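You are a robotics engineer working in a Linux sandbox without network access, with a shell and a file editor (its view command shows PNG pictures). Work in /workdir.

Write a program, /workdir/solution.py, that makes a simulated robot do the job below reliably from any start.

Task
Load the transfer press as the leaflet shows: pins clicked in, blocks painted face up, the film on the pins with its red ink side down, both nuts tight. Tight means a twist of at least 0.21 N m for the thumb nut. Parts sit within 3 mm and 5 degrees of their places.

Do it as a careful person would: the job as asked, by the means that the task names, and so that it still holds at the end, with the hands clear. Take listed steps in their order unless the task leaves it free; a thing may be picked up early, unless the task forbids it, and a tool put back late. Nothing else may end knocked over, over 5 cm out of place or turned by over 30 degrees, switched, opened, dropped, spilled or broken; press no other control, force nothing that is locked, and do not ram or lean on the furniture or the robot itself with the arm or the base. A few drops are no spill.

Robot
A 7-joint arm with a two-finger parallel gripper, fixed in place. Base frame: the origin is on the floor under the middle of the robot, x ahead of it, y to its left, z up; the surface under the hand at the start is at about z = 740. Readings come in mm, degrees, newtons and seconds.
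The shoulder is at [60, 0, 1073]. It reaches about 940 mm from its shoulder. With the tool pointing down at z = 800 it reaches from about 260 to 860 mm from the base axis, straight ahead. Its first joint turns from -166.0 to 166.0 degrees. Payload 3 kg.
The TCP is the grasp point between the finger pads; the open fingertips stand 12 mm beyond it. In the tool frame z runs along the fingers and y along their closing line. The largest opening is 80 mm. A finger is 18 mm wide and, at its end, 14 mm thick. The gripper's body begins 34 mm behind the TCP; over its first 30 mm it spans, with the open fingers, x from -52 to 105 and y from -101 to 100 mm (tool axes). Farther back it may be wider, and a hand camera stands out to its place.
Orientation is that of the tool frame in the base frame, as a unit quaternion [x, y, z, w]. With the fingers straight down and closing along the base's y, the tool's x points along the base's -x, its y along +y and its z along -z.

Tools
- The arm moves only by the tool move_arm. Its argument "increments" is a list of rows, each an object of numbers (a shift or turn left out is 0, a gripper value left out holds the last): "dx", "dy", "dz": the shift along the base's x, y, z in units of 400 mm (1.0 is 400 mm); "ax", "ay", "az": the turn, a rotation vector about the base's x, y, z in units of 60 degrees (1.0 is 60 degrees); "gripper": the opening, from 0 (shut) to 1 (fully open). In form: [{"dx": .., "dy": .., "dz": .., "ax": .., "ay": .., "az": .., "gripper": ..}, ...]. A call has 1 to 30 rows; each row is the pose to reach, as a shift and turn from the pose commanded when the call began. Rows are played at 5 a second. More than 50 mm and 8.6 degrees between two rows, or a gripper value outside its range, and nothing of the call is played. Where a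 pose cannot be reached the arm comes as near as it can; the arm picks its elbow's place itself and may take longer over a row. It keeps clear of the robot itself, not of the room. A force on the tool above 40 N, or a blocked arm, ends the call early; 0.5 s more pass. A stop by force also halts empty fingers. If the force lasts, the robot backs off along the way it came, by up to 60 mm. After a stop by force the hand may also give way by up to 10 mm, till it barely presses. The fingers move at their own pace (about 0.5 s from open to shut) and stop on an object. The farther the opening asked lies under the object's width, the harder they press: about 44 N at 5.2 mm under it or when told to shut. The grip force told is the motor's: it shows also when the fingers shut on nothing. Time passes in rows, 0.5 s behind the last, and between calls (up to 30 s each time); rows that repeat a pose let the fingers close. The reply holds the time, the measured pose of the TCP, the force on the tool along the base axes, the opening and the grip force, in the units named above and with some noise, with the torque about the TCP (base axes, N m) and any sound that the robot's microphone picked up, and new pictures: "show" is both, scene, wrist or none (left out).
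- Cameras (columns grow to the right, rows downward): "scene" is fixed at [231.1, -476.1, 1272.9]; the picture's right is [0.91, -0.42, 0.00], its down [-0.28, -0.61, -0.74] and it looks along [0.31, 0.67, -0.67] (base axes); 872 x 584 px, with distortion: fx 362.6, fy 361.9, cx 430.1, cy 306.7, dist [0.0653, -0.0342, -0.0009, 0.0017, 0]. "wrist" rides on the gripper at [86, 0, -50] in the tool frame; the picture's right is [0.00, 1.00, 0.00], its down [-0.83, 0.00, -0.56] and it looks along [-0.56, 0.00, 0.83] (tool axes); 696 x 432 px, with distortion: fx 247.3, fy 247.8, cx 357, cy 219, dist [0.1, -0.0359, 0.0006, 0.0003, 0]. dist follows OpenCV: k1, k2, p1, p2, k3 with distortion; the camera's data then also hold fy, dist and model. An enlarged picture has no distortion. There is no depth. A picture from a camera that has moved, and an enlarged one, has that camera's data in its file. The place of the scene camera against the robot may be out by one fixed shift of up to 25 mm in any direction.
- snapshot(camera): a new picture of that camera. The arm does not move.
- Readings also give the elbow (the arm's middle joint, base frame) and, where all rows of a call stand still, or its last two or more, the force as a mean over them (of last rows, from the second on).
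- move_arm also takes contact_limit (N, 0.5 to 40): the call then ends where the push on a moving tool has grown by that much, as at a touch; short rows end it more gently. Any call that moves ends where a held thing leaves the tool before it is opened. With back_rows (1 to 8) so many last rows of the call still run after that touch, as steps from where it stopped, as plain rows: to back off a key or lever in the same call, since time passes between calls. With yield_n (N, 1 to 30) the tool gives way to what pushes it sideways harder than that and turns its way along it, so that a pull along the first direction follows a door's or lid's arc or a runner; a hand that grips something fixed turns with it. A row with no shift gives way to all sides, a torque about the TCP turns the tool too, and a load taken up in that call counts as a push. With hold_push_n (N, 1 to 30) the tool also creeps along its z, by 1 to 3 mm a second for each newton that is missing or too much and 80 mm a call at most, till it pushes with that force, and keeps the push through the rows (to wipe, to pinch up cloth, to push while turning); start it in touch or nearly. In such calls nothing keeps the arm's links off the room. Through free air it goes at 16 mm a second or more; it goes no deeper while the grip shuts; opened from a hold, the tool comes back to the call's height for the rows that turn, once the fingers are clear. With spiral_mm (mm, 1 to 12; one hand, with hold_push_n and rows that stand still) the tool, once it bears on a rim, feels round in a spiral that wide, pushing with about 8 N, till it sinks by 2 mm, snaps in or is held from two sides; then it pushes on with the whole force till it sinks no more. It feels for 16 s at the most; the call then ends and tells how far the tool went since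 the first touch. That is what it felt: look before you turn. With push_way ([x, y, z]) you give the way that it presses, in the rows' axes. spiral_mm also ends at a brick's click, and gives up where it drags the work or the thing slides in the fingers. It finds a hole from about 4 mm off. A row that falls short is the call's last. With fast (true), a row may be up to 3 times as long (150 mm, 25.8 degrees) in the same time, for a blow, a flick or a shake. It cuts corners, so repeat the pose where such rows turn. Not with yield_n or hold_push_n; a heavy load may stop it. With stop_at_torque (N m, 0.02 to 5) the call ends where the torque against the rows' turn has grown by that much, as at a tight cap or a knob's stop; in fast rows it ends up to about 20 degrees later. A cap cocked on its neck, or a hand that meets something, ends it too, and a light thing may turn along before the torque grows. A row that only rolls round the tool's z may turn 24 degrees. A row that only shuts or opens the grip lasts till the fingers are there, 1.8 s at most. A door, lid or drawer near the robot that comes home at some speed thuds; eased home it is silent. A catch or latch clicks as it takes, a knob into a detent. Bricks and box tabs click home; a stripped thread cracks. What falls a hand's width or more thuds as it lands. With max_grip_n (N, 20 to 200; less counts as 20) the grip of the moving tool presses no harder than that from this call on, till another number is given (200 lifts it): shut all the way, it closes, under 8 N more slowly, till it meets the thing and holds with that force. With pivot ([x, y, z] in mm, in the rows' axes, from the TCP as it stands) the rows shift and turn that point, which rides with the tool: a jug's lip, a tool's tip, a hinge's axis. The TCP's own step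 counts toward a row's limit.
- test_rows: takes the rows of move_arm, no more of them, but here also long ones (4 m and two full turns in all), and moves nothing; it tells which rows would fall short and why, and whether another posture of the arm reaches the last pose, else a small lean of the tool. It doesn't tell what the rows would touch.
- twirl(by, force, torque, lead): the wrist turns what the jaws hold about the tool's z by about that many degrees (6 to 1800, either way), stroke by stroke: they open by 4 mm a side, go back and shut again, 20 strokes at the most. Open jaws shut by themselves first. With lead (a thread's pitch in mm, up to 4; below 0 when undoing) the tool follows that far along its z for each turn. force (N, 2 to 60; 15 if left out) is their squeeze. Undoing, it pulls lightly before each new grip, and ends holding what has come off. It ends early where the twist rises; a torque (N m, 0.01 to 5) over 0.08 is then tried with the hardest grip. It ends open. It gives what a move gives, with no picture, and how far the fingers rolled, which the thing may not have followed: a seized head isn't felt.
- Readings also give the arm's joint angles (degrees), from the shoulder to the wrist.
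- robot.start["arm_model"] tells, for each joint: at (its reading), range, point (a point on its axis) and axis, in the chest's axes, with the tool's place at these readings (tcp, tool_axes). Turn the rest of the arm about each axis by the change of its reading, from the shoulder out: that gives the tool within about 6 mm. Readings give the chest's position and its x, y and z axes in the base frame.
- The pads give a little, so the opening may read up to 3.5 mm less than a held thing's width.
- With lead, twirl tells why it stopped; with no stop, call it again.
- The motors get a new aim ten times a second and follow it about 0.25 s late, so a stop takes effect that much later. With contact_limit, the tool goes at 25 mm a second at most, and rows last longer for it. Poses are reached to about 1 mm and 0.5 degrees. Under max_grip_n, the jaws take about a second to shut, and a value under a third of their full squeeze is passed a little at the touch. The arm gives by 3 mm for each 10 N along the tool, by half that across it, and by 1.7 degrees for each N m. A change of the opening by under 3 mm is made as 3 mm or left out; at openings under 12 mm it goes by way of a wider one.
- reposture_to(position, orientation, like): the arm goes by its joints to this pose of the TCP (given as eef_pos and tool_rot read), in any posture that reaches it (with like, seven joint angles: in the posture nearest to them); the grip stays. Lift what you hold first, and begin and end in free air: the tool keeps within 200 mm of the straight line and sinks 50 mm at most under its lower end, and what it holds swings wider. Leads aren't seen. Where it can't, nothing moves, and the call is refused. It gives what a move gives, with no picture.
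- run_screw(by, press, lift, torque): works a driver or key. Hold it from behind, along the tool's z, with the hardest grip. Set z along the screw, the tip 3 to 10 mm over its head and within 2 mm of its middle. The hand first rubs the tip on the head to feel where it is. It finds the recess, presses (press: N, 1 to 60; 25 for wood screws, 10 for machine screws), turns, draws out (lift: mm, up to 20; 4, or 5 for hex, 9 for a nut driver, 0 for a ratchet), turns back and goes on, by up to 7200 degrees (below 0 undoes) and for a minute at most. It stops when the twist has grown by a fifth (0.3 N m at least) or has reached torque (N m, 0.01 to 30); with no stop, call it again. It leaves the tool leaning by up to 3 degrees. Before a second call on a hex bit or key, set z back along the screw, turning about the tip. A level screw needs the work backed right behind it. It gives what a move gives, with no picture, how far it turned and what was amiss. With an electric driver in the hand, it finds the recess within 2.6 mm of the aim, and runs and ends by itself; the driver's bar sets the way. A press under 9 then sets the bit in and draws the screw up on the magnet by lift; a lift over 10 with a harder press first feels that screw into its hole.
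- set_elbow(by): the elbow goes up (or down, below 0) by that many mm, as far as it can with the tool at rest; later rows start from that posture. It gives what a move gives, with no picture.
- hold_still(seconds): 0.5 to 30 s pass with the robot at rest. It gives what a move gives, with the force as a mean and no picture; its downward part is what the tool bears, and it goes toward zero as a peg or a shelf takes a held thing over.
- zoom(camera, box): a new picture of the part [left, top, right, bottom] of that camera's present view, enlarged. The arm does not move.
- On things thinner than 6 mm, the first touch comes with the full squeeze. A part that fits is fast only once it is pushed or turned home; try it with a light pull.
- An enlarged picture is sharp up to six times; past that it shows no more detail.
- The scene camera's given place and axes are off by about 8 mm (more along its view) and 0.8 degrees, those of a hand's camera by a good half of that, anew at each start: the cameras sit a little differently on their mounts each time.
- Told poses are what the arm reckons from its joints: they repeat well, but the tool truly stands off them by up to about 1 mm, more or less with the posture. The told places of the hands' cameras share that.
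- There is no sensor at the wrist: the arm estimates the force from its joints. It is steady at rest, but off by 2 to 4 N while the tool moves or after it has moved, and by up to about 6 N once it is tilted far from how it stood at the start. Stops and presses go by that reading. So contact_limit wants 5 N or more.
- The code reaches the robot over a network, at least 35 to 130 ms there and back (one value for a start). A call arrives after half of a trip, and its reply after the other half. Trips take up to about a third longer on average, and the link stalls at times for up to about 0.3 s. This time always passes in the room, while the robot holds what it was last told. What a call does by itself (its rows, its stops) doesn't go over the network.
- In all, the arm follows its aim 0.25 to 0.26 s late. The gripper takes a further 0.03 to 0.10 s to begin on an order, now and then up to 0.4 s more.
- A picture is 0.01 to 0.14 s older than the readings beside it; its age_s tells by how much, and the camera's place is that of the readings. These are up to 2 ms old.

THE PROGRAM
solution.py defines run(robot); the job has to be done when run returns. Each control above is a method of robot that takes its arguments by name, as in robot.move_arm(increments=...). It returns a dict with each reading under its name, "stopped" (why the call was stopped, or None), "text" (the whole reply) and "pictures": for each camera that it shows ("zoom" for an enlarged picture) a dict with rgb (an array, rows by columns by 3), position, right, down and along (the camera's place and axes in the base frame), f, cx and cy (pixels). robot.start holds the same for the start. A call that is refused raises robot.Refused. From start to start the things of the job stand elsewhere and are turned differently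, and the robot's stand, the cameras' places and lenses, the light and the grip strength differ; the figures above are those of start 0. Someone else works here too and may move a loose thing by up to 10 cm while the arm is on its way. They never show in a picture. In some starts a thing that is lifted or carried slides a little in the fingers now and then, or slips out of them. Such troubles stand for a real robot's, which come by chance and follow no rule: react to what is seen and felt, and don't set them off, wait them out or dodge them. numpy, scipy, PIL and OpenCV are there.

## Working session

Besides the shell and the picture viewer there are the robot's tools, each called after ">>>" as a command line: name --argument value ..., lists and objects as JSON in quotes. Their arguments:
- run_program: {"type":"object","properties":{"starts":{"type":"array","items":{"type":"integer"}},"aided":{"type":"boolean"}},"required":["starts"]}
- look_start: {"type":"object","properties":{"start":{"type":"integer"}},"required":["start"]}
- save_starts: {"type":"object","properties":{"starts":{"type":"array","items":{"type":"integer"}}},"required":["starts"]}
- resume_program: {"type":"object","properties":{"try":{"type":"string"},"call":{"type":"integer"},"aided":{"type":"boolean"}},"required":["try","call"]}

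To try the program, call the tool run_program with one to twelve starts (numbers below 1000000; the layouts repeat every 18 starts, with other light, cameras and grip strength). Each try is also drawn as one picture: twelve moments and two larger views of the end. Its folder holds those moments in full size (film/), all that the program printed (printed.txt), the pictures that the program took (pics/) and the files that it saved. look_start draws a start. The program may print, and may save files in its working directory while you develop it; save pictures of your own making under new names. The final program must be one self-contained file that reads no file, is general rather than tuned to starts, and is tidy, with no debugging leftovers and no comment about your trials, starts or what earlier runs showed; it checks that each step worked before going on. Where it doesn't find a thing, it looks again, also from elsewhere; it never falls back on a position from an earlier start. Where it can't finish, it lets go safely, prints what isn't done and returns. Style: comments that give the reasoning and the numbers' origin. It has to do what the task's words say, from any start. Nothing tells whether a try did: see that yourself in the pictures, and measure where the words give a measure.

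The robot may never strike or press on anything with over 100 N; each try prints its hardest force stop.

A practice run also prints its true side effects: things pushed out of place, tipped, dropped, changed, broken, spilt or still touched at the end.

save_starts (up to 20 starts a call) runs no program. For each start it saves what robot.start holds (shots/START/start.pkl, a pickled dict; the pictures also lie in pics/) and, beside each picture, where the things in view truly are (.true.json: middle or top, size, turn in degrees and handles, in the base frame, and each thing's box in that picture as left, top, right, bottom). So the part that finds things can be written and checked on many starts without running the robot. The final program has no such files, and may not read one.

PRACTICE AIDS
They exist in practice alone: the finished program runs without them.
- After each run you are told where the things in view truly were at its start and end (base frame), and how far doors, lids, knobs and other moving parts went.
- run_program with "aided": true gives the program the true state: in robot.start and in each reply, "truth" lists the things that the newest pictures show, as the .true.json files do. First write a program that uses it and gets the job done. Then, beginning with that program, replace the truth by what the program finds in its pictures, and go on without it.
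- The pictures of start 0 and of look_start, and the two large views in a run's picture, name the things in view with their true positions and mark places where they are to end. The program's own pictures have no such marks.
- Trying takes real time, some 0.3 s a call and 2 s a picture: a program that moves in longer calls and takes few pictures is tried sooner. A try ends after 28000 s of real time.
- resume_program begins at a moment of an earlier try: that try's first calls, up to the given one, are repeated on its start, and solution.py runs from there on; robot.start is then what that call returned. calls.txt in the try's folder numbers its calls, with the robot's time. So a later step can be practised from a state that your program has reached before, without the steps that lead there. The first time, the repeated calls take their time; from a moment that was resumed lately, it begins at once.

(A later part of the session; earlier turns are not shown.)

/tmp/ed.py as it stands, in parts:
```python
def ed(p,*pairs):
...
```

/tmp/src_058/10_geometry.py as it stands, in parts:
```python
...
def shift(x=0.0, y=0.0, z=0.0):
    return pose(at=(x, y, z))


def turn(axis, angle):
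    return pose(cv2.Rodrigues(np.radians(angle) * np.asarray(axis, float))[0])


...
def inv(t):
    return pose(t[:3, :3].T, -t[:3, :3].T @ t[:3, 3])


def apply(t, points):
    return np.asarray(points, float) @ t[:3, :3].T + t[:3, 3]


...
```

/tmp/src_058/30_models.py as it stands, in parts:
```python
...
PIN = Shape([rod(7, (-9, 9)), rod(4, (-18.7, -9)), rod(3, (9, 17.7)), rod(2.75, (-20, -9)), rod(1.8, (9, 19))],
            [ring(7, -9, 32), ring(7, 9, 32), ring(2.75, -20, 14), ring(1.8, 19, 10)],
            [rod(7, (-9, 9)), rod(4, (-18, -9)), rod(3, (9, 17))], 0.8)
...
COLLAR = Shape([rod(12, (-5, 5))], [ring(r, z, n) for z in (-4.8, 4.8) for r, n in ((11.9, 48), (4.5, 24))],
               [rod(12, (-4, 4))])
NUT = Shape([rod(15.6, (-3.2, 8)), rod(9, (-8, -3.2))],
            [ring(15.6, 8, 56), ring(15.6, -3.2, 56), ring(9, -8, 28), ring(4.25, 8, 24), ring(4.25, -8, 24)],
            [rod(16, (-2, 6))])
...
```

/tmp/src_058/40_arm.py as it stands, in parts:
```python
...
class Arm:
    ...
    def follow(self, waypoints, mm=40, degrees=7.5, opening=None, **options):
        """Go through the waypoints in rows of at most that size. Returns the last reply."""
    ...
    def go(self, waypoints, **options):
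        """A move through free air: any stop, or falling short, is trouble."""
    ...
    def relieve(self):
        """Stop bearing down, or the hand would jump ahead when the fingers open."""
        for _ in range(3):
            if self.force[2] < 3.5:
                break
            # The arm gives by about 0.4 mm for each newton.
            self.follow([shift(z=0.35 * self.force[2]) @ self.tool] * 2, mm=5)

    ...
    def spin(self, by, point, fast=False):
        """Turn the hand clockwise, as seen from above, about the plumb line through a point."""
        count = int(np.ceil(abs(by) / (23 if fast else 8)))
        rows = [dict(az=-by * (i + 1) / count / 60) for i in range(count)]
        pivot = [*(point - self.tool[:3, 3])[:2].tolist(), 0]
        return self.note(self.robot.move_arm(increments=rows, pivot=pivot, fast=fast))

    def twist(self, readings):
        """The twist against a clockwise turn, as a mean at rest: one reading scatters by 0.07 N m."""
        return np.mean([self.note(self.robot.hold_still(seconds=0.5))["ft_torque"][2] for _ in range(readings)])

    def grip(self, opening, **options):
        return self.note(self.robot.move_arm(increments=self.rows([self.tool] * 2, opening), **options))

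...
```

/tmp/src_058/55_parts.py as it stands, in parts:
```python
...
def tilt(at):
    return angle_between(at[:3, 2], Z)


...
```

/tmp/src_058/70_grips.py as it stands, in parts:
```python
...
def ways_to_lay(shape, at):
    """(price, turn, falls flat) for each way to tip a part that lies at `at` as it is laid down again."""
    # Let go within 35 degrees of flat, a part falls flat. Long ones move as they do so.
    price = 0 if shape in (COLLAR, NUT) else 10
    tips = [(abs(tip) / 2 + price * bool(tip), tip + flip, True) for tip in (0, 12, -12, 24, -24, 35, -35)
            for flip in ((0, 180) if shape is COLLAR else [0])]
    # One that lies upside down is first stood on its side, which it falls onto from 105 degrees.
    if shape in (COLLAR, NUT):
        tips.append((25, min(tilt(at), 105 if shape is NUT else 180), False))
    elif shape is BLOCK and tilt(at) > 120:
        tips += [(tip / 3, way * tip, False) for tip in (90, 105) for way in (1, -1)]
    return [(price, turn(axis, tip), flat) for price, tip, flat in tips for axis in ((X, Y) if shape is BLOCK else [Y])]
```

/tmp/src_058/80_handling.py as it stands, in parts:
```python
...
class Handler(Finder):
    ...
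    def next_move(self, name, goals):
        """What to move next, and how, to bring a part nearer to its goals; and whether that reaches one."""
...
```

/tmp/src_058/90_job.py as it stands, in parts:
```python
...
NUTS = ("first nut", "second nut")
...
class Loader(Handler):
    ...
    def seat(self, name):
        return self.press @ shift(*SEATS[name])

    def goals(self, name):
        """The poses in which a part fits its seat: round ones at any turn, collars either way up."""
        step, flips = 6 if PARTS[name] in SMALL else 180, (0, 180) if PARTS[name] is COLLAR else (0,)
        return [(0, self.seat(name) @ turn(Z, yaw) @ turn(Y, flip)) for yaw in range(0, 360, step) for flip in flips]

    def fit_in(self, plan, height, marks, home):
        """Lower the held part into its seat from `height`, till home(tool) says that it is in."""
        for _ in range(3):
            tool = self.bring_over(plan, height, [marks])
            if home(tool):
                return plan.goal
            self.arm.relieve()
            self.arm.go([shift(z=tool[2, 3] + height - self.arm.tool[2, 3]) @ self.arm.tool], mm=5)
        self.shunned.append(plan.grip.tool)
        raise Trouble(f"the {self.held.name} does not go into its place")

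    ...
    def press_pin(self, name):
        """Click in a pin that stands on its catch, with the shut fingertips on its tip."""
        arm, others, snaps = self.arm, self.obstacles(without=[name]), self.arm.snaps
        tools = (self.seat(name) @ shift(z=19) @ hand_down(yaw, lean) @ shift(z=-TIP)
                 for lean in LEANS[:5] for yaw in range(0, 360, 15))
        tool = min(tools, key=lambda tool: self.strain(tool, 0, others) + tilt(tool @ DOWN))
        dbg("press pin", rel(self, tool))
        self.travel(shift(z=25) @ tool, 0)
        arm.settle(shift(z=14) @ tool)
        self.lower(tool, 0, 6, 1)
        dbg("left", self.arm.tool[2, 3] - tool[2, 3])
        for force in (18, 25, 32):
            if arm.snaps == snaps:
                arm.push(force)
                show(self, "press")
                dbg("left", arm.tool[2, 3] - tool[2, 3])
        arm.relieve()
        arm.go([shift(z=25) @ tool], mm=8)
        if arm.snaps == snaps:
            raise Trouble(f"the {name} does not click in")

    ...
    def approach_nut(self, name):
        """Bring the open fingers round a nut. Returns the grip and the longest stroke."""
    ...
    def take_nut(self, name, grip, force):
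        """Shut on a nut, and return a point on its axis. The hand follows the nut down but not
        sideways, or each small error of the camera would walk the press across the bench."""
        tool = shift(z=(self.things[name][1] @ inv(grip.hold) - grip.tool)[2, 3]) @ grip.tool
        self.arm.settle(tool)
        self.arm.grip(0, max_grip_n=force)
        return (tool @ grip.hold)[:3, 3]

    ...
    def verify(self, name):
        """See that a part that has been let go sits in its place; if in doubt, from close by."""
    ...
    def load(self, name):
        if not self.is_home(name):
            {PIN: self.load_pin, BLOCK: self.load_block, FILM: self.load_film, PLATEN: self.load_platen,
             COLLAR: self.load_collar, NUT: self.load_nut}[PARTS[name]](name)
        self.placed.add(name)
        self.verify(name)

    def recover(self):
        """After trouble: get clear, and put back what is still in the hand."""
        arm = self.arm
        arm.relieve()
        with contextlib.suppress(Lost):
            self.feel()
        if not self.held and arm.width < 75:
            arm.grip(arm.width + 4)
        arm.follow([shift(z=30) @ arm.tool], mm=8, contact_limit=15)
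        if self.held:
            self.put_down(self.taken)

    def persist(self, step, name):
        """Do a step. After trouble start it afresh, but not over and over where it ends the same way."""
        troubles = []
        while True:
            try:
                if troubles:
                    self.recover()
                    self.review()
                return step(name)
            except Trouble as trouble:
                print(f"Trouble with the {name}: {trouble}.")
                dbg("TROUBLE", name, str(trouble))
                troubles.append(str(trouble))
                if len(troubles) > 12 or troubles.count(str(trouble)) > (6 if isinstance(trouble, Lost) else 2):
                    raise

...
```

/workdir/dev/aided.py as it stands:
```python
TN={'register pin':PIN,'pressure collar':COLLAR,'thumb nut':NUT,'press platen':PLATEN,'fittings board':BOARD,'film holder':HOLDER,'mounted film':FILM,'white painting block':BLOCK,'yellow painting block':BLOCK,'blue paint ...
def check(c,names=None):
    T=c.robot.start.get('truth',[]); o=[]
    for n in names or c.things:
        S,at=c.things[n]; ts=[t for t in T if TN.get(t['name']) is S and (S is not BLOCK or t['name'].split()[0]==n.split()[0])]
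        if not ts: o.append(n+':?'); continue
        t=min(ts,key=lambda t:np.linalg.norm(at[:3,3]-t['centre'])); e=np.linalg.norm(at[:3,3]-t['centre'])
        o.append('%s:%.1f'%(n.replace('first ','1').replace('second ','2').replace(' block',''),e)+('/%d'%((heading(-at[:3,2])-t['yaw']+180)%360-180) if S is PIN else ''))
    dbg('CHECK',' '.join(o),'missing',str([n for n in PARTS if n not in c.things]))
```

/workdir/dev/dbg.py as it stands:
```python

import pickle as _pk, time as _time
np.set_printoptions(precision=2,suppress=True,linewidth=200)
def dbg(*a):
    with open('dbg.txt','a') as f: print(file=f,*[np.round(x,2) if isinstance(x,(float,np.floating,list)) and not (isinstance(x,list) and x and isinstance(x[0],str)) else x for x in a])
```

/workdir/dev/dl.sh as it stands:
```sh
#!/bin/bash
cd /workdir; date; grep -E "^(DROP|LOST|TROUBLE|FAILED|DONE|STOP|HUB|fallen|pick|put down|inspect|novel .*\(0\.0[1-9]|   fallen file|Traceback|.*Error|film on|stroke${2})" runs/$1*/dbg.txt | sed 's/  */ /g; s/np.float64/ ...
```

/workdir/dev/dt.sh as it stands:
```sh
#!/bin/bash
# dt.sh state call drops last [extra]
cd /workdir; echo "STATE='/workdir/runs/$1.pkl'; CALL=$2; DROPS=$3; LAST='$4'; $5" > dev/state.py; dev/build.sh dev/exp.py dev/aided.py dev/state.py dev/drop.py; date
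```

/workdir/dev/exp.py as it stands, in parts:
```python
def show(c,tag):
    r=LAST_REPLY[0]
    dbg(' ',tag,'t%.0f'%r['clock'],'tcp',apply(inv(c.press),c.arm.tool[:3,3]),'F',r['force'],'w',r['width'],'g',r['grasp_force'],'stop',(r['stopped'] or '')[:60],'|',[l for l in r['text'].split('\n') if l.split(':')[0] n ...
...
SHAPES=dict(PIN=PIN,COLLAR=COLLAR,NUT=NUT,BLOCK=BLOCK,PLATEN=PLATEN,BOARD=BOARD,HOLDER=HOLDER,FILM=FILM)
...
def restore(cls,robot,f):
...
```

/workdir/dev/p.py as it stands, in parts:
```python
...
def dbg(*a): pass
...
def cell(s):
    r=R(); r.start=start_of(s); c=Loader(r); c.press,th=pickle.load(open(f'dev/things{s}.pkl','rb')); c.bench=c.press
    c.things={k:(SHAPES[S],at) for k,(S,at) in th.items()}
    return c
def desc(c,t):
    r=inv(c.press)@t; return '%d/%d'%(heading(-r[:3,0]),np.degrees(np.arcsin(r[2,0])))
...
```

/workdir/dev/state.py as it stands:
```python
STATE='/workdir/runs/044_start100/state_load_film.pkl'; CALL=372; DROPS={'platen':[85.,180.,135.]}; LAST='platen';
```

```bash
cd /workdir; grep -h -B2 " push " runs/0[45]*/dbg.txt | grep -E "lower|push" | sed 's/  */ /g; s/stopped in row/row/; s/: the force on the tool changed by as much//; s/ stop / /' | cut -c1-120 | tail -44
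```

```text
 push t512 tcp [-49.7 38.03 64.7 ] F [ 0.5 -2.3 13.3] w 13.1 g 24.2 | []
 lower t378 tcp [-51.44 35.1 67.7 ] F [-2.6 -0.1 3.1] w 13.0 g 34.5 row 12 | []
 push t380 tcp [-51.54 35.6 64. ] F [-4.4 -2.4 14.9] w 13.0 g 33.8 | []
 lower t545 tcp [50.65 35.99 64.9 ] F [-2.4 0.9 2. ] w 13.0 g 33.9 row 16 | []
 push t547 tcp [50.65 36.49 59.8 ] F [-4.6 0.3 10.5] w 13.0 g 33.7 | ['heard: snap']
 lower t413 tcp [-51. 36.46 64.9 ] F [-0.4 -0.1 1. ] w 13.0 g 34.1 row 16 | []
 push t415 tcp [-50.93 37.38 59.7 ] F [-0.6 -3.2 13.2] w 13.0 g 34.4 | ['heard: snap']
 lower t548 tcp [51.1 35.7 66.4] F [ 0.4 -0.2 -2. ] w 13.0 g 34.1 row 14 | []
 push t550 tcp [51.1 37.68 60.6 ] F [-0.7 0.3 10.8] w 13.0 g 34.6 | ['heard: snap']
 lower t312 tcp [-50.01 34.92 66.9 ] F [ 0. 0.1 -1.4] w 12.9 g 38.2 row 14 | []
 push t314 tcp [-49.87 36.34 60.9 ] F [-3.2 -1. 11.8] w 12.9 g 38.6 | ['heard: snap']
 lower t418 tcp [51.81 36.47 66.7 ] F [ 0.2 0.4 -3.2] w 12.5 g 37.7 row 13 | []
 push t420 tcp [51.74 37.24 60.5 ] F [-4.3 -1.4 14.7] w 12.5 g 37.6 | ['heard: snap']
 lower t304 tcp [-50.72 37.17 67.5 ] F [-1.1 -0.5 -1.7] w 13.1 g 29.0 row 13 | []
 push t306 tcp [-50.29 38.16 60.8 ] F [-4.8 0.5 13.5] w 13.1 g 28.9 | ['heard: snap']
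 lower t431 tcp [50.75 35.82 65.3 ] F [ 0.2 0.4 -1.6] w 13.1 g 29.2 row 13 | []
 push t433 tcp [50.61 36.38 59.4 ] F [-1.8 0.5 9.2] w 13.1 g 29.3 | ['heard: snap']
 lower t381 tcp [-50.96 35.62 65.5 ] F [ 2.9 -0.2 -1.6] w 12.9 g 27.3 row 15 | []
 push t382 tcp [-50.69 37.18 59.6 ] F [-1.7 -0.4 13. ] w 12.9 g 27.1 | ['heard: snap']
 lower t673 tcp [51.36 34.78 66.2 ] F [ 1.1 0.4 -1.2] w 12.9 g 26.8 row 13 | []
 push t675 tcp [51.14 35.98 59.4 ] F [ 0.2 -0.7 12. ] w 12.9 g 27.2 | ['heard: snap']
 lower t521 tcp [-49.8 35.59 67.7 ] F [0.6 1.3 0.1] w 12.8 g 37.8 row 12 | []
 push t523 tcp [-49.9 35.49 59.2 ] F [-0.4 0.2 9.3] w 12.8 g 38.1 | ['heard: snap']
 lower t653 tcp [50.8 35.44 67.2 ] F [ 0.2 -0.8 1.1] w 12.8 g 37.9 row 13 | []
 push t654 tcp [50.9 35.54 59.1 ] F [ 1.5 -2.1 8.8] w 12.8 g 37.8 | ['heard: snap']
 lower t301 tcp [-51.12 35.55 66.4 ] F [ 0.4 0.7 -2.1] w 12.8 g 35.1 row 14 | []
 push t303 tcp [-50.82 37.34 60.2 ] F [ 0.4 -0.4 11.4] w 12.8 g 34.8 | ['heard: snap']
 lower t552 tcp [50.68 36.27 67.3 ] F [ 0.5 -0.2 1. ] w 12.8 g 34.8 row 13 | []
 push t553 tcp [50.88 36.77 60. ] F [-2.5 -2.6 10.2] w 12.8 g 35.1 | ['heard: snap']
 lower t382 tcp [-51.2 35.87 67.9 ] F [-0.6 -0.3 2.8] w 12.8 g 37.8 row 13 | []
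 push t384 tcp [-50.98 36.37 61.1 ] F [0.5 0.9 9. ] w 12.8 g 37.9 | ['heard: snap']
 lower t755 tcp [50.7 37.25 67.8 ] F [ 1.2 -0.4 3.5] w 12.8 g 37.9 row 12 | []
 push t756 tcp [50.63 37.88 63.7 ] F [ 0.3 -1.4 14.6] w 12.8 g 38.0 | []
 lower t348 tcp [-49.68 36.98 66.3 ] F [ 1.5 0. -1. ] w 13.0 g 31.3 row 13 | []
 push t349 tcp [-49.32 38.32 59.6 ] F [2.6 0.1 9.6] w 13.0 g 30.8 | ['heard: snap']
 lower t596 tcp [51.22 35.79 67.7 ] F [1.7 0.2 0.7] w 13.0 g 31.3 row 13 | []
 push t598 tcp [51.15 36.29 60. ] F [ 0.9 -1.1 10.8] w 13.0 g 30.6 | ['heard: snap']
 lower t654 tcp [-51.53 35.95 67.6 ] F [-1.1 1.3 0.8] w 12.9 g 39.2 row 12 | []
 push t656 tcp [-51.39 36.1 60.1 ] F [-1.8 0.9 11.7] w 12.9 g 38.6 | ['heard: snap']
 push t956 tcp [50.22 35.8 60. ] F [-0.8 2.1 2.5] w 12.6 g 39.1 row 6: it sank and bears again, or is held from t | ['th
 lower t287 tcp [-50.67 36.05 66. ] F [ 1.3 0.4 -2.9] w 13.1 g 25.9 row 13 | []
 push t289 tcp [-50.31 37.54 59.5 ] F [ 0.2 -0.8 11.3] w 13.1 g 26.3 | ['heard: snap']
 lower t484 tcp [51.02 35.97 74.1 ] F [0.5 0.8 0.9] w 12.8 g 26.4 row 13 | []
 push t486 tcp [50.95 36.46 66.2 ] F [0.3 0.9 8.4] w 12.8 g 26.0 | ['heard: snap']
```

```bash
cd /workdir; grep -n "CHECKPOINT" runs/058_start117/dbg.txt | tail -3; awk '/CHECKPOINT.*firstcollar/{f=1} f' runs/058_start117/dbg.txt | grep -vE "^\s+(pic|cross|lift)|^(lump|cross|novel|elbow|confirm)" | sed 's/  */ /g; s/np.float64//g; s/array//; s/stopped in row/row/; s/: the force on the tool changed by as much//' | head -36 | cut -c1-170; grep -nE "^(1[0-9][0-9]|2[0-9][0-9]) " runs/058_start115/calls.txt | tail -16 | tr '\n' ';'; echo; tail -14 runs/058_start123/calls.txt | tr '\n' ';'
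```

```text
220:CHECKPOINT load_film call 435
241:CHECKPOINT load_platen call 469
260:CHECKPOINT load_firstcollar call 502
CHECKPOINT load_firstcollar call 502
inspect 1 0.72 ('COLLAR', ([-156.16, -171.3 , 11.99, -176.45, -1. , -0.06, 0. ]))
inspect 2 0.78 ('COLLAR', ([-156.32, -171.4 , 11.99, -177.28, -1. , -0.05, 0. ]))
pick second collar [-156.32 -171.4 11.99 -177.28 -1. -0.05 0. ] tool [-156.32 -171.4 14.29 2.72 0. 0. -1. ] cost 0.0 open 35.0 
 lower t956 tcp [-156.82 -171.31 14.8 ] F [0.3 0.2 0.1] w 34.9 g 0.0 stop | []
 grip t958 tcp [-156.75 -171.24 14.8 ] F [ 0.2 -0.2 0.3] w 22.1 g 34.0 stop | []
put down second collar [ -30. -155. 12. 100. -0.17 0.98 0. ] tool [ -30. -155. 14.3 -80. 0. 0. -1. ] 29.14
held second collar 0.83 (0, 0, 0) [-0. 1.3 -0.02] [0.01 0.26 0.26]
 lower t973 tcp [ -29.96 -155.11 14.8 ] F [1.3 0.3 0. ] w 22.1 g 33.9 stop row 14 | []
inspect 1 0.78 ('COLLAR', ([ -30.09, -155.46, 11.98, 100.01, -0.17, 0.98, 0. ]))
pick second collar [ -30.09 -155.46 11.98 100.01 -0.17 0.98 0. ] tool [ -30.09 -155.46 14.28 -79.99 0. 0. -1. ] cost 0.0 open 35.0 
 lower t1022 tcp [ -29.81 -154.12 14.4 ] F [ 0.4 0.8 -0.1] w 34.6 g 0.1 stop | []
 grip t1024 tcp [ -29.81 -154.12 14.5 ] F [-0.4 0.7 0.5] w 22.5 g 34.1 stop | []
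put down second collar [ -30. -155. 12. 100. -0.17 0.98 0. ] tool [ -30. -155. 14.3 -80. 0. -0. -1. ] 27.41
held second collar 0.86 (0, 0, 0) [-0. 1.13 -0.02] [-0.76 0.24 0.42]
 lower t1037 tcp [ -29.67 -155.11 14.4 ] F [ 0.3 -0.2 0.9] w 22.5 g 33.9 stop row 15 | []
inspect 1 0.78 ('COLLAR', ([ -29.71, -156.14, 11.98, 101.45, -0.2 , 0.98, 0. ]))
inspect 2 0.76 ('COLLAR', ([ -29.66, -156.12, 11.95, 101.21, -0.19, 0.98, 0. ]))
pick second collar [ -29.66 -156.12 11.95 101.21 -0.19 0.98 0. ] tool [ -29.66 -156.12 14.25 -78.79 0. 0. -1. ] cost 0.0 open 35.0 
 lower t1093 tcp [ -30.38 -155.67 13.9 ] F [ 0.5 -0.3 0.6] w 34.9 g 0.1 stop | []
 grip t1094 tcp [ -30.31 -155.75 13.8 ] F [ 0.5 -0.3 0.7] w 22.5 g 33.9 stop | []
put down second collar [ -30. -155. 12. 100. -0.17 0.98 0. ] tool [ -30. -155. 14.3 -80. 0. -0. -1. ] 27.39
held second collar 0.87 (0, 0, 0) [ 0. -2.36 -0.03] [-0.78 0.25 -0.26]
 lower t1108 tcp [ -30.17 -155.46 13.4 ] F [ 1.2 -0.4 2. ] w 22.5 g 34.2 stop row 16 | []
inspect 1 0.79 ('COLLAR', ([ -30.09, -156.17, 11.98, 99.69, -0.17, 0.99, 0. ]))
pick second collar [ -30.09 -156.17 11.98 99.69 -0.17 0.99 0. ] tool [ -30.09 -156.17 14.28 -80.31 0. 0. -1. ] cost 0.0 open 35.0 
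 lower t1155 tcp [ -30.24 -156.38 14.9 ] F [0.6 0.6 0.2] w 35.5 g 0.0 stop | []
 grip t1156 tcp [ -30.24 -156.38 14.9 ] F [0.5 0.6 0.2] w 22.3 g 33.9 stop | []
put down second collar [ -30. -155. 12. 100. -0.17 0.98 0. ] tool [ -30. -155. 14.3 -80. 0. 0. -1. ] 27.41
held second collar 0.86 (0, 0, 0) [ 0. -2.8 -0.04] [-0.03 0.23 0.12]
 lower t1170 tcp [ -29.53 -155.68 15.1 ] F [-0.1 -0.3 0.7] w 22.3 g 34.0 stop row 14 | []
inspect 1 0.8 ('COLLAR', ([ -26.94, -155.96, 11.98, 99.74, -0.17, 0.99, 0. ]))
pick second collar [ -26.94 -155.96 11.98 99.74 -0.17 0.99 0. ] tool [ -26.94 -155.96 14.28 -80.26 0. 0. -1. ] cost 0.0 open 35.0 
 lower t1216 tcp [ -25.93 -155.75 15.1 ] F [0.3 0. 0.2] w 34.9 g 0.0 stop | []
 grip t1217 tcp [ -26.21 -156.6 14.9 ] F [0.4 0.1 0. ] w 22.3 g 34.3 stop | []
put down second collar [ -30. -155. 12. 100. -0.17 0.98 0. ] tool [ -30. -155. 14.3 -80. 0. -0. -1. ] 27.41
220:220 521.2 s move_arm;221:221 522.8 s move_arm;222:222 523.7 s move_arm;223:223 524.7 s move_arm;224:224 525.6 s move_arm;225:225 526.7 s move_arm;226:226 527.7 s move_arm;227:227 531.0 s move_arm;228:228 532.8 s move_arm;229:229 534.5 s move_arm;230:230 535.7 s move_arm;231:231 536.6 s move_arm;232:232 537.6 s move_arm;233:233 538.7 s move_arm;234:234 540.5 s move_arm;235:235 547.0 s move_arm;
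345 765.8 s move_arm;346 766.8 s move_arm;347 767.8 s move_arm;348 768.8 s move_arm;349 769.8 s move_arm;350 773.7 s move_arm;351 775.5 s move_arm;352 777.2 s move_arm;353 778.5 s move_arm;354 779.5 s move_arm;355 780.5 s move_arm;356 781.7 s move_arm;357 783.5 s move_arm;358 790.0 s move_arm;
```

```bash
cd /workdir; for s in 119 126 120; do echo "== $s"; grep -E "^twists|quick|^nut " runs/058_start$s/dbg.txt | sed 's/  */ /g' | tail -42 | grep -vE "quick" | cut -c1-120; done; cat dev/main_full.py
```

```text
== 119
nut 0.94 [-119.97 -11.6 96.7 ]
nut 0.91 [118.4 -11.21 103.5 ]
nut 0.94 [118.07 -11.45 103.4 ]
nut 0.93 [118.07 -11.79 102.42]
nut 0.92 [118.25 -11.78 101.3 ]
nut 0.93 [118.16 -11.55 100.77]
nut 0.94 [118.23 -11.88 99.73]
nut 0.94 [118.21 -11.84 98.92]
nut 0.94 [118.19 -11.69 98.12]
nut 0.93 [118.06 -11.58 97.4 ]
nut 0.94 [118.33 -11.47 96.41]
nut 0.94 [-119.71 -11.32 96.47]
twists 0.02 0.17 0 240 29.0
twists 0.02 0.17 7 480 29.3
twists 0.02 0.17 8 488 29.1
nut 0.88 [-120.41 -11.27 96.01]
nut 0.92 [117.81 -11.52 96.46]
twists -0.04 0.24 3 240 28.7
twists -0.04 0.4 3 264 28.7
nut 0.9 [118.89 -13.64 95.83]
nut 0.94 [-119.63 -10.71 95.17]
twists 0.09 0.18 8 120 28.9
nut 0.9 [-121.9 -10.4 95.39]
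nut 0.9 [115.2 -10.19 95.56]
twists -0.04 0.38 8 128 29.0
nut 0.88 [115.81 -11.05 95.32]
== 126
nut 0.92 [-118.73 -10.27 97.41]
nut 0.92 [-118.62 -10.33 96.27]
nut 0.93 [119.39 -12.9 102.98]
nut 0.94 [119.06 -12.73 103.07]
nut 0.93 [119.15 -12.96 102.13]
nut 0.94 [119.26 -12.99 101.42]
nut 0.93 [119.07 -13.21 100.61]
nut 0.92 [119.05 -12.98 99.58]
nut 0.92 [119.38 -13.11 98.85]
nut 0.93 [119.23 -12.91 98.22]
nut 0.94 [119.17 -13.13 97.44]
nut 0.92 [119.14 -13.13 96.33]
nut 0.93 [-118.8 -10.97 96.53]
twists 0.09 0.13 0 240 26.1
twists 0.09 0.28 8 352 25.6
nut 0.81 [-119.71 -12.08 96.18]
nut 0.94 [118.05 -12.25 96.31]
twists 0.27 0.17 4 240 25.7
twists 0.27 0.17 8 296 26.2
nut 0.92 [118.01 -14.19 95.72]
nut 0.94 [-119.71 -12.46 95.64]
twists -0.04 0.42 7 104 26.2
nut 0.92 [-122.23 -13.59 95.87]
nut 0.94 [118.15 -12.95 95.39]
twists 0.23 0.0 8 104 26.2
nut 0.92 [118.12 -14.71 95.58]
== 120
nut 0.93 [-119.28 -11.33 97.37]
nut 0.94 [-119.29 -11.32 96.41]
nut 0.94 [118.86 -10.95 103.06]
nut 0.93 [118.59 -11. 103.02]
nut 0.92 [118.68 -11.28 102.03]
nut 0.93 [118.6 -11.32 101.29]
nut 0.93 [118.7 -11.45 100.4 ]
nut 0.93 [118.67 -11.56 99.68]
nut 0.91 [118.84 -11.66 98.87]
nut 0.92 [118.74 -11.48 97.99]
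nut 0.93 [118.69 -11.54 97.14]
nut 0.91 [118.6 -11.28 96.31]
nut 0.95 [-119.29 -10.77 96.35]
twists -0.08 0.0 0 240 27.3
twists -0.08 0.14 8 368 27.2
nut 0.85 [-120.86 -12.46 96.11]
nut 0.93 [118.46 -10.96 96.08]
twists -0.12 0.26 2 240 26.7
twists -0.12 0.26 8 368 27.6
nut 0.89 [119.71 -13.82 95.63]
nut 0.94 [-119.69 -10.52 95.65]
twists -0.15 0.32 8 128 27.2
nut 0.93 [-122.34 -10.73 95.64]
nut 0.91 [118.25 -10.98 95.33]
twists -0.09 0.21 8 120 27.0
nut 0.87 [118.86 -12.86 95.35]
_run=run; _persist=Loader.persist; _survey=Loader.note_press
def persist(c,step,name):
    _persist(c,step,name); dbg('DONE',step.__name__,name,'real %.0f'%(_time.time()-T0)); checkpoint(c,step.__name__+'_'+name.replace(' ',''))
def survey(c):
    _survey(c)
    if not c.placed: check(c); checkpoint(c,'survey')
Loader.persist=persist; Loader.note_press=survey
def run(robot):
    global T0; T0=_time.time()
    try: _run(Counted(robot))
    except Exception:
        import traceback; dbg(traceback.format_exc()); raise
```

```bash
cd /workdir; grep CHECKPOINT runs/058_start126/dbg.txt | tail -4; grep CHECKPOINT runs/058_start119/dbg.txt | tail -2; grep -A12 "^def checkpoint" dev/*.py | cut -d- -f2- | head -30; grep -A8 "^def restore" dev/*.py | cut -d- -f2-; grep -A10 "^class Counted" dev/*.py | cut -d- -f2-; cat dev/build.sh; sed -n 215,236p runs/058_start115/calls.txt | tr '\n' ';'; grep -n "CHECKPOINT" runs/058_start123/dbg.txt
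```

```text
CHECKPOINT tighten_firstnut call 965
CHECKPOINT tighten_secondnut call 1094
CHECKPOINT tighten_firstnut call 1180
CHECKPOINT tighten_secondnut call 1251
CHECKPOINT tighten_firstnut call 1293
CHECKPOINT tighten_secondnut call 1386
dev/exp.py:def checkpoint(c,tag):
    _pk.dump(dict(start=slim(c.robot.start),press=c.press,bench=c.bench,corr=c.arm.correction,things={k:(sname(S),at) for k,(S,at) in c.things.items() if k!='unseen'},placed=c.placed,scorr=c.scene_correction,hints=c.hints,origins=c.origins,stations={k:dump_station(v) for k,v in c.stations.items()}),open(f'state_{tag}.pkl','wb')); dbg('CHECKPOINT',tag,'call',c.robot.n)
def restore(cls,robot,f):
    d=_pk.load(open(f,'rb'))
    for w in d['start']['pictures'].values(): w['rgb']=np.zeros(w['rgb'],'u1') if isinstance(w['rgb'],tuple) else w['rgb']
    robot=Counted(robot); robot.start=d['start']; c=cls(robot); robot.c=c; c.press=d['press']; c.bench=d.get('bench',c.press); c.arm.correction=d['corr']
    c.things={k:(SHAPES[S],at) for k,(S,at) in d['things'].items()}
    c.placed=d['placed'] or set(); c.scene_correction=d.get('scorr',np.eye(4)); c.hints=d.get('hints',{}); c.origins=d.get('origins') or {k:at for k,(S,at) in _pk.load(open(globals().get('ORIG',f),'rb'))['things'].items()}
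    c.stations={k:load_station(f.rsplit('/',1)[0]+'/'+n) for k,n in d.get('stations',{}).items()}
    c.arm.note(robot.hold_still(seconds=.5)); return c

def true(c,name=None,cam='wrist'):
    r=c.robot.snapshot(camera=cam); o=[]
dev/exp.py:def restore(cls,robot,f):
    d=_pk.load(open(f,'rb'))
    for w in d['start']['pictures'].values(): w['rgb']=np.zeros(w['rgb'],'u1') if isinstance(w['rgb'],tuple) else w['rgb']
    robot=Counted(robot); robot.start=d['start']; c=cls(robot); robot.c=c; c.press=d['press']; c.bench=d.get('bench',c.press); c.arm.correction=d['corr']
    c.things={k:(SHAPES[S],at) for k,(S,at) in d['things'].items()}
    c.placed=d['placed'] or set(); c.scene_correction=d.get('scorr',np.eye(4)); c.hints=d.get('hints',{}); c.origins=d.get('origins') or {k:at for k,(S,at) in _pk.load(open(globals().get('ORIG',f),'rb'))['things'].items()}
    c.stations={k:load_station(f.rsplit('/',1)[0]+'/'+n) for k,n in d.get('stations',{}).items()}
    c.arm.note(robot.hold_still(seconds=.5)); return c

dev/exp.py:class Counted:
    def __init__(s,r): s.r=r; s.n=0; s.start=r.start; s.Refused=r.Refused
    def __getattr__(s,k):
        def f(**a):
            s.n+=1; r=getattr(s.r,k)(**a); LAST_REPLY[0]=r
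            if r.get('stopped') and 'changed by as much' not in r['stopped']: dbg('STOP call',s.n,k,r['stopped'][:70],'tcp',np.array(r['eef_pos']),'J',np.array(r['joint angles']).round(),'F',r['force'])
            return r
        return f
def slim(st):
    d=dict(st); d['pictures']={k:dict(w,rgb=w['rgb'].shape) for k,w in st['pictures'].items()}; return d
SAVED={}
#!/bin/bash
# build.sh [main.py]: development build with debug output
cd /workdir; cat src/*.py dev/dbg.py $@ > solution.py; python3 -m py_compile solution.py && rm -rf __pycache__
215 514.6 s move_arm;216 515.6 s move_arm;217 516.5 s move_arm;218 517.7 s move_arm;219 519.0 s move_arm;220 521.2 s move_arm;221 522.8 s move_arm;222 523.7 s move_arm;223 524.7 s move_arm;224 525.6 s move_arm;225 526.7 s move_arm;226 527.7 s move_arm;227 531.0 s move_arm;228 532.8 s move_arm;229 534.5 s move_arm;230 535.7 s move_arm;231 536.6 s move_arm;232 537.6 s move_arm;233 538.7 s move_arm;234 540.5 s move_arm;235 547.0 s move_arm;37:CHECKPOINT survey call 85
88:CHECKPOINT load_firstpin call 176
```

```bash
cd /workdir; python3 - <<'E'
exec(open('/tmp/ed.py').read())
ed('src/90_job.py',
('        for force in (18, 25, 32):', '        arm.relieve()\n        arm.go([shift(z=25) @ tool], mm=8)\n        if arm.snaps'),
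'''        # Under load the arm gives sideways and tilts the pin till it binds, so the fingertips circle on it.
        for force, radius in ((18, 0), (20, 1), (24, 2), (28, 3), (30, 3)):
            if arm.snaps == snaps:
                level = shift(z=arm.tool[2, 3] - tool[2, 3]) @ tool
                circle = [shift(*radius * turn(Z, a)[:3, 0]) @ level for a in range(0, 360, 45)]
                arm.follow(circle + [level], hold_push_n=force, push_way=[0, 0, -1])
                show(self, "press")
                dbg("left", arm.tool[2, 3] - tool[2, 3])
''',
'''        if not self.held and arm.width < 75:
            arm.grip(arm.width + 4)
''','''        # Shut fingers hold nothing; opened, they might sink over a pin and pull it out.
        if not self.held and 1 < arm.width < 75:
            arm.grip(max(arm.width + 4, 13))
''',
'''            except Trouble as trouble:
                print(f"Trouble with''','''            except (Trouble, self.robot.Refused) as trouble:
                print(f"Trouble with''')
ed('src/70_grips.py',
'''    if shape in (COLLAR, NUT):
        tips.append((25, min(tilt(at), 105 if shape is NUT else 180), False))
''','''    # To stand it on its side once more gains nothing but room, so that is the last resort.
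    if shape in (COLLAR, NUT):
        tips.append((25 if tilt(at) > 120 else 100, min(tilt(at), 105 if shape is NUT else 180), False))
''')
E
cat > dev/pp.py <<'E'
def run(robot):
    try:
        c=restore(Loader,robot,STATE); c.things[NAME]=(PIN,c.seat(NAME)@shift(z=4))
        c.press_pin(NAME); c.placed.add(NAME); c.things[NAME]=(PIN,c.seat(NAME)); c.verify(NAME)
    except Exception:
        import traceback; dbg(traceback.format_exc())
E
echo "STATE='/workdir/runs/058_start115/state_survey.pkl'; NAME='first pin'" > dev/state.py; dev/build.sh dev/exp.py dev/aided.py dev/state.py dev/pp.py
cat > /tmp/t7.py <<'E'
import sys; sys.argv=sys.argv[:1]; __name__='x'
exec(open('dev/p.py').read())
d=pickle.load(open('runs/058_start117/state_load_firstcollar.pkl','rb'))
c=cell(9); c.press=d['press']; c.bench=d['bench']; c.things={k:(SHAPES[S],at) for k,(S,at) in d['things'].items()}; c.placed=d['placed']
n='second collar'
m,p,f=c.next_move(n,c.goals(n)); print(m,f,p.cost,tilt(p.goal),desc(c,p.grip.tool),desc(c,p.goal@inv(p.grip.hold)),apply(inv(c.press),p.goal[:3,3]))
E
python3 /tmp/t7.py
```

```text
second collar False 29.46900561110653 156.0 -176/-9 -120/55 [  30.   -170.      9.45]
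```

>>> resume_program --try "058_start115" --call 226

```text
start 115: the program ran to its end; ended at 550 s after 18 calls; force stops 0; side effects: none; picture: runs/059_start115/film.png
truly, at the start (base frame, mm): white painting block middle [585.0, 255.0, 749.0], turned -179.0 degrees; yellow painting block middle [490.0, 298.0, 749.0], turned 30.0 degrees; blue painting block middle [421.0, 433.0, 749.0], turned 121.0 degrees; pressure collar middle [471.0, 727.0, 745.0], turned 37.0 degrees; pressure collar middle [283.0, 562.0, 761.0], turned 42.0 degrees; mounted film middle [392.0, 662.0, 823.0], turned -45.0 degrees; press platen middle [794.0, 292.0, 761.0], turned 42.0 degrees; register pin middle [410.0, 787.0, 747.0], turned 120.0 degrees; thumb nut middle [545.0, 347.0, 748.0], turned -156.0 degrees; register pin middle [475.0, 387.0, 747.0], turned 5.0 degrees; thumb nut middle [172.0, 600.0, 748.0], turned -49.0 degrees; fittings board middle [310.0, 547.0, 748.0], turned -53.0 degrees
truly, at the end (base frame, mm): white painting block middle [585.0, 255.0, 749.0], turned -179.0 degrees; yellow painting block middle [490.0, 298.0, 749.0], turned 30.0 degrees; blue painting block middle [421.0, 433.0, 749.0], turned 121.0 degrees; pressure collar middle [471.0, 727.0, 745.0], turned 37.0 degrees; pressure collar middle [283.0, 562.0, 761.0], turned 42.0 degrees; mounted film middle [392.0, 662.0, 823.0], turned -45.0 degrees; press platen middle [794.0, 292.0, 761.0], turned 42.0 degrees; register pin middle [410.0, 787.0, 747.0], turned 120.0 degrees; thumb nut middle [545.0, 347.0, 748.0], turned -156.0 degrees; register pin middle [564.0, 536.0, 788.0], turned 145.0 degrees; thumb nut middle [172.0, 600.0, 748.0], turned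 -49.0 degrees; transfer press middle [569.0, 470.0, 789.0], turned -45.0 degrees; leaflet middle [687.0, 588.0, 873.0], turned -45.0 degrees; film holder middle [390.0, 660.0, 756.0], turned -45.0 degrees; fittings board middle [310.0, 547.0, 748.0], turned -53.0 degrees
truly, parts that move: brown mailer left inner wall turns from 90 (shut) to 0 (open) degrees: -0 at the start, -0 to -0 on the way, -0 at the end; brown mailer left wall top turns from 90 (shut) to 0 (open) degrees: -0 at the start, -0 to -0 on the way, -0 at the end; brown mailer left outer wall turns from 90 (shut) to 0 (open) degrees: -0 at the start, -0 to -0 on the way, -0 at the end; brown mailer left back ear turns from 90 (shut) to 0 (open) degrees: 0 at the start, 0 to 0 on the way, 0 at the end
```

```bash
cd /workdir; cat runs/059*/dbg.txt | sed 's/  */ /g; s/stopped in row/row/; s/: the force on the tool changed by as much//; s/ stop / /' | cut -c1-150;  echo "STATE='/workdir/runs/058_start123/state_load_firstpin.pkl'; NAME='second pin'" > dev/state.py; dev/build.sh dev/exp.py dev/aided.py dev/state.py dev/pp.py
```

```text
press pin [-50. 44. 80.8 -75. 0. 0. -1. ]
 lower t540 tcp [-50.1 44.82 84.6 ] F [ 1.1 -0.7 4.5] w 0.0 g 18.2 | []
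left 3.8
 press t542 tcp [-50.38 44.68 79.9 ] F [-3.7 -2.4 18.1] w 0.0 g 18.3 | ['heard: snap']
left -0.9
review 0.88 [0.06 0.2 0.06 0. ]
verify first pin 0.63 [0.02 0.39 0.03] 0.0
 pic 0
```

>>> resume_program --try "058_start123" --call 349

```text
start 123: the program ran to its end; ended at 794 s after 18 calls; force stops 0; side effects: none; picture: runs/060_start123/film.png
truly, at the start (base frame, mm): white painting block middle [589.0, 94.0, 749.0], turned 107.0 degrees; yellow painting block middle [712.0, 203.0, 749.0], turned -39.0 degrees; blue painting block middle [416.0, 259.0, 749.0], turned 127.0 degrees; pressure collar middle [513.0, 213.0, 745.0], turned 27.0 degrees; pressure collar middle [252.0, 420.0, 761.0], turned 97.0 degrees; mounted film middle [389.0, 534.0, 823.0], turned -45.0 degrees; press platen middle [809.0, 135.0, 761.0], turned 35.0 degrees; register pin middle [470.0, 313.0, 747.0], turned -45.0 degrees; thumb nut middle [211.0, 458.0, 764.0], turned -123.0 degrees; register pin middle [350.0, 301.0, 747.0], turned -108.0 degrees; thumb nut middle [466.0, 159.0, 748.0], turned 111.0 degrees; fittings board middle [285.0, 437.0, 748.0], turned -40.0 degrees; film holder middle [387.0, 532.0, 756.0], turned -45.0 degrees
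truly, at the end (base frame, mm): white painting block middle [589.0, 94.0, 749.0], turned 107.0 degrees; yellow painting block middle [712.0, 203.0, 749.0], turned -39.0 degrees; blue painting block middle [416.0, 259.0, 749.0], turned 127.0 degrees; pressure collar middle [513.0, 213.0, 745.0], turned 27.0 degrees; pressure collar middle [252.0, 420.0, 761.0], turned 97.0 degrees; mounted film middle [389.0, 534.0, 823.0], turned -45.0 degrees; press platen middle [809.0, 135.0, 761.0], turned 35.0 degrees; register pin middle [635.0, 324.0, 788.0], turned -123.0 degrees; thumb nut middle [211.0, 458.0, 764.0], turned -123.0 degrees; register pin middle [564.0, 395.0, 789.0], turned -134.0 degrees; thumb nut middle [466.0, 159.0, 748.0], turned 111.0 degrees; leaflet middle [687.0, 447.0, 873.0], turned -45.0 degrees; transfer press middle [568.0, 328.0, 789.0], turned -45.0 degrees; film holder middle [387.0, 532.0, 756.0], turned -45.0 degrees; fittings board middle [285.0, 437.0, 748.0], turned -40.0 degrees
truly, parts that move: brown mailer left inner wall turns from 90 (shut) to 0 (open) degrees: -0 at the start, -0 to -0 on the way, -0 at the end; brown mailer left wall top turns from 90 (shut) to 0 (open) degrees: -0 at the start, -0 to -0 on the way, -0 at the end; brown mailer left outer wall turns from 90 (shut) to 0 (open) degrees: -0 at the start, -0 to -0 on the way, -0 at the end; brown mailer left back ear turns from 90 (shut) to 0 (open) degrees: 0 at the start, 0 to 0 on the way, 0 at the end; brown mailer left lid wing turns from 90 (shut) to 0 (open) degrees: 0 at the start, 0 to 0 on the way, 0 at the end
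```

```bash
cd /workdir; cat runs/060*/dbg.txt | sed 's/  */ /g; s/stopped in row/row/; s/: the force on the tool changed by as much//; s/ stop / /' | cut -c1-150
```

```text
press pin [ 50. 44. 80.8 -60. 0. 0. -1. ]
 lower t781 tcp [50.64 44.96 83.8 ] F [ 0.8 -0.9 6.7] w 0.0 g 29.7 | []
left 3.0
 press t783 tcp [50.57 46.3 83.4 ] F [-0.6 -1.3 18.2] w 0.0 g 29.4 | []
left 2.6
 press t786 tcp [50.49 43.26 79.8 ] F [-2.9 -3.6 20.7] w 0.0 g 29.4 | ['heard: snap']
left -1.0
review 0.78 [ 0.06 -0.17 0.05 -0. ]
verify second pin 0.83 [-0.05 -0.12 -0.05] 0.0
 pic 0
```

```bash
cd /workdir; dev/dt.sh 058_start117/state_load_firstcollar 502 "{}" "second nut"
cat > dev/tq.py <<'E'
def run(robot):
    try:
        c=restore(Loader,robot,STATE); arm=c.arm
        for name in NUTS:
            grip,stroke=c.approach_nut(name); out=[]
            for by in (3,3,5,5,7,7,9,9,12,12,16,16):
                axis=c.take_nut(name,grip,200); w0=arm.width
                r=arm.spin(by,axis); first=r['ft_torque'][2]; a=arm.twist(10); w1=arm.width; sq=arm.squeeze
                arm.grip(w0+6); b=arm.twist(10); arm.spin(-by,axis)
                dbg(name,'by',by,'first %.2f loaded %.2f free %.2f diff %.2f w %.1f %.1f g %.0f'%(first,a,b,a-b,w0,w1,sq))
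            arm.grip(grip.opening); arm.go([shift(z=30)@arm.tool],mm=8)
    except Exception:
        import traceback; dbg(traceback.format_exc())
E
```

```text
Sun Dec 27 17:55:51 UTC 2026
```

>>> resume_program --try "058_start117" --call 502

```text
start 117: the program ran to its end; ended at 1193 s after 167 calls; force stops 0; side effects: none; picture: runs/061_start117/film.png
truly, at the start (base frame, mm): white painting block middle [360.0, 366.0, 749.0], turned -52.0 degrees; yellow painting block middle [439.0, 294.0, 749.0], turned 67.0 degrees; blue painting block middle [281.0, 412.0, 749.0], turned -40.0 degrees; pressure collar middle [195.0, 459.0, 752.0], turned -131.0 degrees; pressure collar middle [103.0, 519.0, 745.0], turned -100.0 degrees; mounted film middle [242.0, 673.0, 823.0], turned -42.0 degrees; press platen middle [626.0, 242.0, 761.0], turned 35.0 degrees; register pin middle [76.0, 560.0, 747.0], turned -60.0 degrees; thumb nut middle [272.0, 750.0, 748.0], turned -2.0 degrees; register pin middle [76.0, 641.0, 747.0], turned 87.0 degrees; thumb nut middle [232.0, 413.0, 748.0], turned -175.0 degrees; fittings board middle [172.0, 568.0, 748.0], turned -45.0 degrees; film holder middle [240.0, 671.0, 756.0], turned -42.0 degrees
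truly, at the end (base frame, mm): pressure collar middle [504.0, 377.0, 823.0], turned -145.0 degrees; pressure collar middle [335.0, 546.0, 823.0], turned 172.0 degrees; mounted film middle [416.0, 459.0, 799.0], turned -45.0 degrees; press platen middle [420.0, 462.0, 821.0], turned 135.0 degrees; register pin middle [423.0, 536.0, 789.0], turned -130.0 degrees; thumb nut middle [335.0, 546.0, 843.0], turned -149.0 degrees; register pin middle [494.0, 466.0, 789.0], turned -120.0 degrees; thumb nut middle [503.0, 378.0, 843.0], turned -136.0 degrees; leaflet middle [546.0, 588.0, 873.0], turned -45.0 degrees; transfer press middle [427.0, 470.0, 789.0], turned -45.0 degrees; film holder middle [240.0, 671.0, 756.0], turned -42.0 degrees; fittings board middle [172.0, 568.0, 748.0], turned -45.0 degrees
truly, parts that move: brown mailer left inner wall turns from 90 (shut) to 0 (open) degrees: -0 at the start, -0 to -0 on the way, -0 at the end; brown mailer left wall top turns from 90 (shut) to 0 (open) degrees: -0 at the start, -0 to -0 on the way, -0 at the end; brown mailer left outer wall turns from 90 (shut) to 0 (open) degrees: -0 at the start, -0 to -0 on the way, -0 at the end; brown mailer left back ear turns from 90 (shut) to 0 (open) degrees: 0 at the start, 0 to 0 on the way, 0 at the end; brown mailer left lid wing turns from 90 (shut) to 0 (open) degrees: 0 at the start, 0 to 0 on the way, 0 at the end; brown mailer left front ear turns from 90 (shut) to 0 (open) degrees: -0 at the start, -0 to -0 on the way, -0 at the end
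Trouble with the second nut: a move ended early (stopped in row 10: the held thing left the tool; the commanded pose is now the measured one).
```

```bash
cd /workdir; dev/dl.sh 061 '|verify'; echo "STATE='/workdir/runs/058_start126/state_tighten_secondnut.pkl'" > dev/state.py; dev/build.sh dev/exp.py dev/aided.py dev/state.py dev/tq.py
```

```text
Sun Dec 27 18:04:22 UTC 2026
inspect 1 0.77 ('COLLAR', ([-156.4 , -171.44, 11.98, -175.96, -1. , -0.07, 0. ]))
inspect 2 0.8 ('COLLAR', ([-156.4 , -171.41, 11.93, -175.96, -1. , -0.07, 0. ]))
pick second collar [-156.4 -171.41 11.93 -175.96 -1. -0.07 0. ] tool [-152.41 -171.13 20.6 4.04 -0.17 -0.01 -0.98] cost 12.33 open 35.0 
put down second collar [ 30. -170. 9.45 60. -0.2 -0.35 -0.91] tool [ 26.85 -175.45 16.63 60. 0.41 0.72 -0.56] 29.47
inspect 1 0.84 ('COLLAR', ([ 30.93, -167.47, 5.05, 49.47, 0. , 0. , 1. ]))
pick second collar [ 30.93 -167.47 5.05 49.47 0. 0. 1. ] tool [ 30.93 -167.47 14.35 -65.03 0. 0. -1. ] cost 0.0 open 35.0 
verify second collar 0.87 [ 0.61 -0.36 0.01] 0.0
DONE second collar real 85
inspect 1 0.86 ('NUT', ([-308.34, 88.95, 7.96, 44.97, 0. , 0. , 1. ]))
pick first nut [-308.34 88.95 7.96 44.97 0. 0. 1. ] tool [-308.34 88.95 14.26 -15.03 0. 0. -1. ] cost 0.0 open 42.2 
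verify first nut 0.9 [-0.3 -0.12 -0.01] 0.0
DONE first nut real 109
inspect 1 0.88 ('NUT', ([ -98.11, -178.21, 7.96, 43.41, 0. , 0. , 1. ]))
pick second nut [ -98.11 -178.21 7.96 43.41 0. 0. 1. ] tool [ -98.11 -178.21 14.26 -55.1 0. 0. -1. ] cost 0.0 open 42.2 
STOP call 617 move_arm row 10: the held thing left the tool; the commanded pose is tcp [367.8 395.3 848. ] J [ 64. 15. -11. 137. 5. 28. 32.] F [0.3 0.
TROUBLE second nut a move ended early (row 10: the held thing left the tool; the commanded pose is now the measured one)
LOST second nut [ 11.03 -94.57 102.22 61.44 -0.02 0. 1. ]
novel press (0.032, [-6.0, -123.0, 8.0])
inspect 1 0.81 ('NUT', ([ -4.95, -109.39, 7.97, 43.41, 0. , 0. , 1. ]))
inspect 1 0.86 ('NUT', ([ -4.86, -109.32, 7.93, 49.41, 0. , 0. , 1. ]))
pick second nut [ -4.86 -109.32 7.93 49.41 0. 0. 1. ] tool [ -5.22 -113.3 16.78 84.9 0.04 0.41 -0.91] cost 12.0 open 42.2 
verify second nut 0.94 [-0.32 -0.05 -0.04] 0.0
DONE second nut real 170
```

>>> resume_program --try "058_start126" --call 1251

```text
start 126: the program ran to its end; ended at 2610 s after 683 calls; force stops 0; side effects: none; picture: runs/062_start126/film.png
truly, at the start (base frame, mm): white painting block middle [476.0, 147.0, 749.0], turned -49.0 degrees; yellow painting block middle [686.0, 73.0, 749.0], turned 126.0 degrees; blue painting block middle [560.0, 72.0, 749.0], turned -131.0 degrees; pressure collar middle [337.0, 309.0, 761.0], turned 133.0 degrees; pressure collar middle [221.0, 318.0, 745.0], turned -65.0 degrees; mounted film middle [384.0, 467.0, 823.0], turned -41.0 degrees; press platen middle [757.0, 3.0, 761.0], turned 50.0 degrees; register pin middle [251.0, 442.0, 747.0], turned -149.0 degrees; thumb nut middle [312.0, 248.0, 748.0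], turned -166.0 degrees; register pin middle [198.0, 409.0, 747.0], turned -131.0 degrees; thumb nut middle [467.0, 207.0, 748.0], turned -62.0 degrees
truly, at the end (base frame, mm): pressure collar middle [474.0, 333.0, 823.0], turned -34.0 degrees; pressure collar middle [637.0, 160.0, 823.0], turned 48.0 degrees; mounted film middle [552.0, 243.0, 799.0], turned -46.0 degrees; press platen middle [555.0, 248.0, 821.0], turned -47.0 degrees; register pin middle [630.0, 248.0, 788.0], turned -140.0 degrees; thumb nut middle [637.0, 160.0, 836.0], turned 61.0 degrees; register pin middle [561.0, 321.0, 788.0], turned -149.0 degrees; thumb nut middle [474.0, 334.0, 836.0], turned 104.0 degrees; transfer press middle [564.0, 254.0, 789.0], turned -47.0 degrees; leaflet middle [687.0, 376.0, 873.0], turned -45.0 degrees; fittings board middle [314.0, 356.0, 748.0], turned -44.0 degrees; film holder middle [383.0, 465.0, 756.0], turned -41.0 degrees
truly, parts that move: brown mailer left inner wall turns from 90 (shut) to 0 (open) degrees: -0 at the start, -0 to -0 on the way, -0 at the end; brown mailer left wall top turns from 90 (shut) to 0 (open) degrees: -0 at the start, -0 to -0 on the way, -0 at the end; brown mailer left outer wall turns from 90 (shut) to 0 (open) degrees: -0 at the start, -0 to -0 on the way, -0 at the end; brown mailer left back ear turns from 90 (shut) to 0 (open) degrees: 0 at the start, 0 to 0 on the way, 0 at the end; brown mailer left lid wing turns from 90 (shut) to 0 (open) degrees: 0 at the start, 0 to 0 on the way, 0 at the end; brown mailer left front ear turns from 90 (shut) to 0 (open) degrees: -0 at the start, -0 to -0 on the way, -0 at the end
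```

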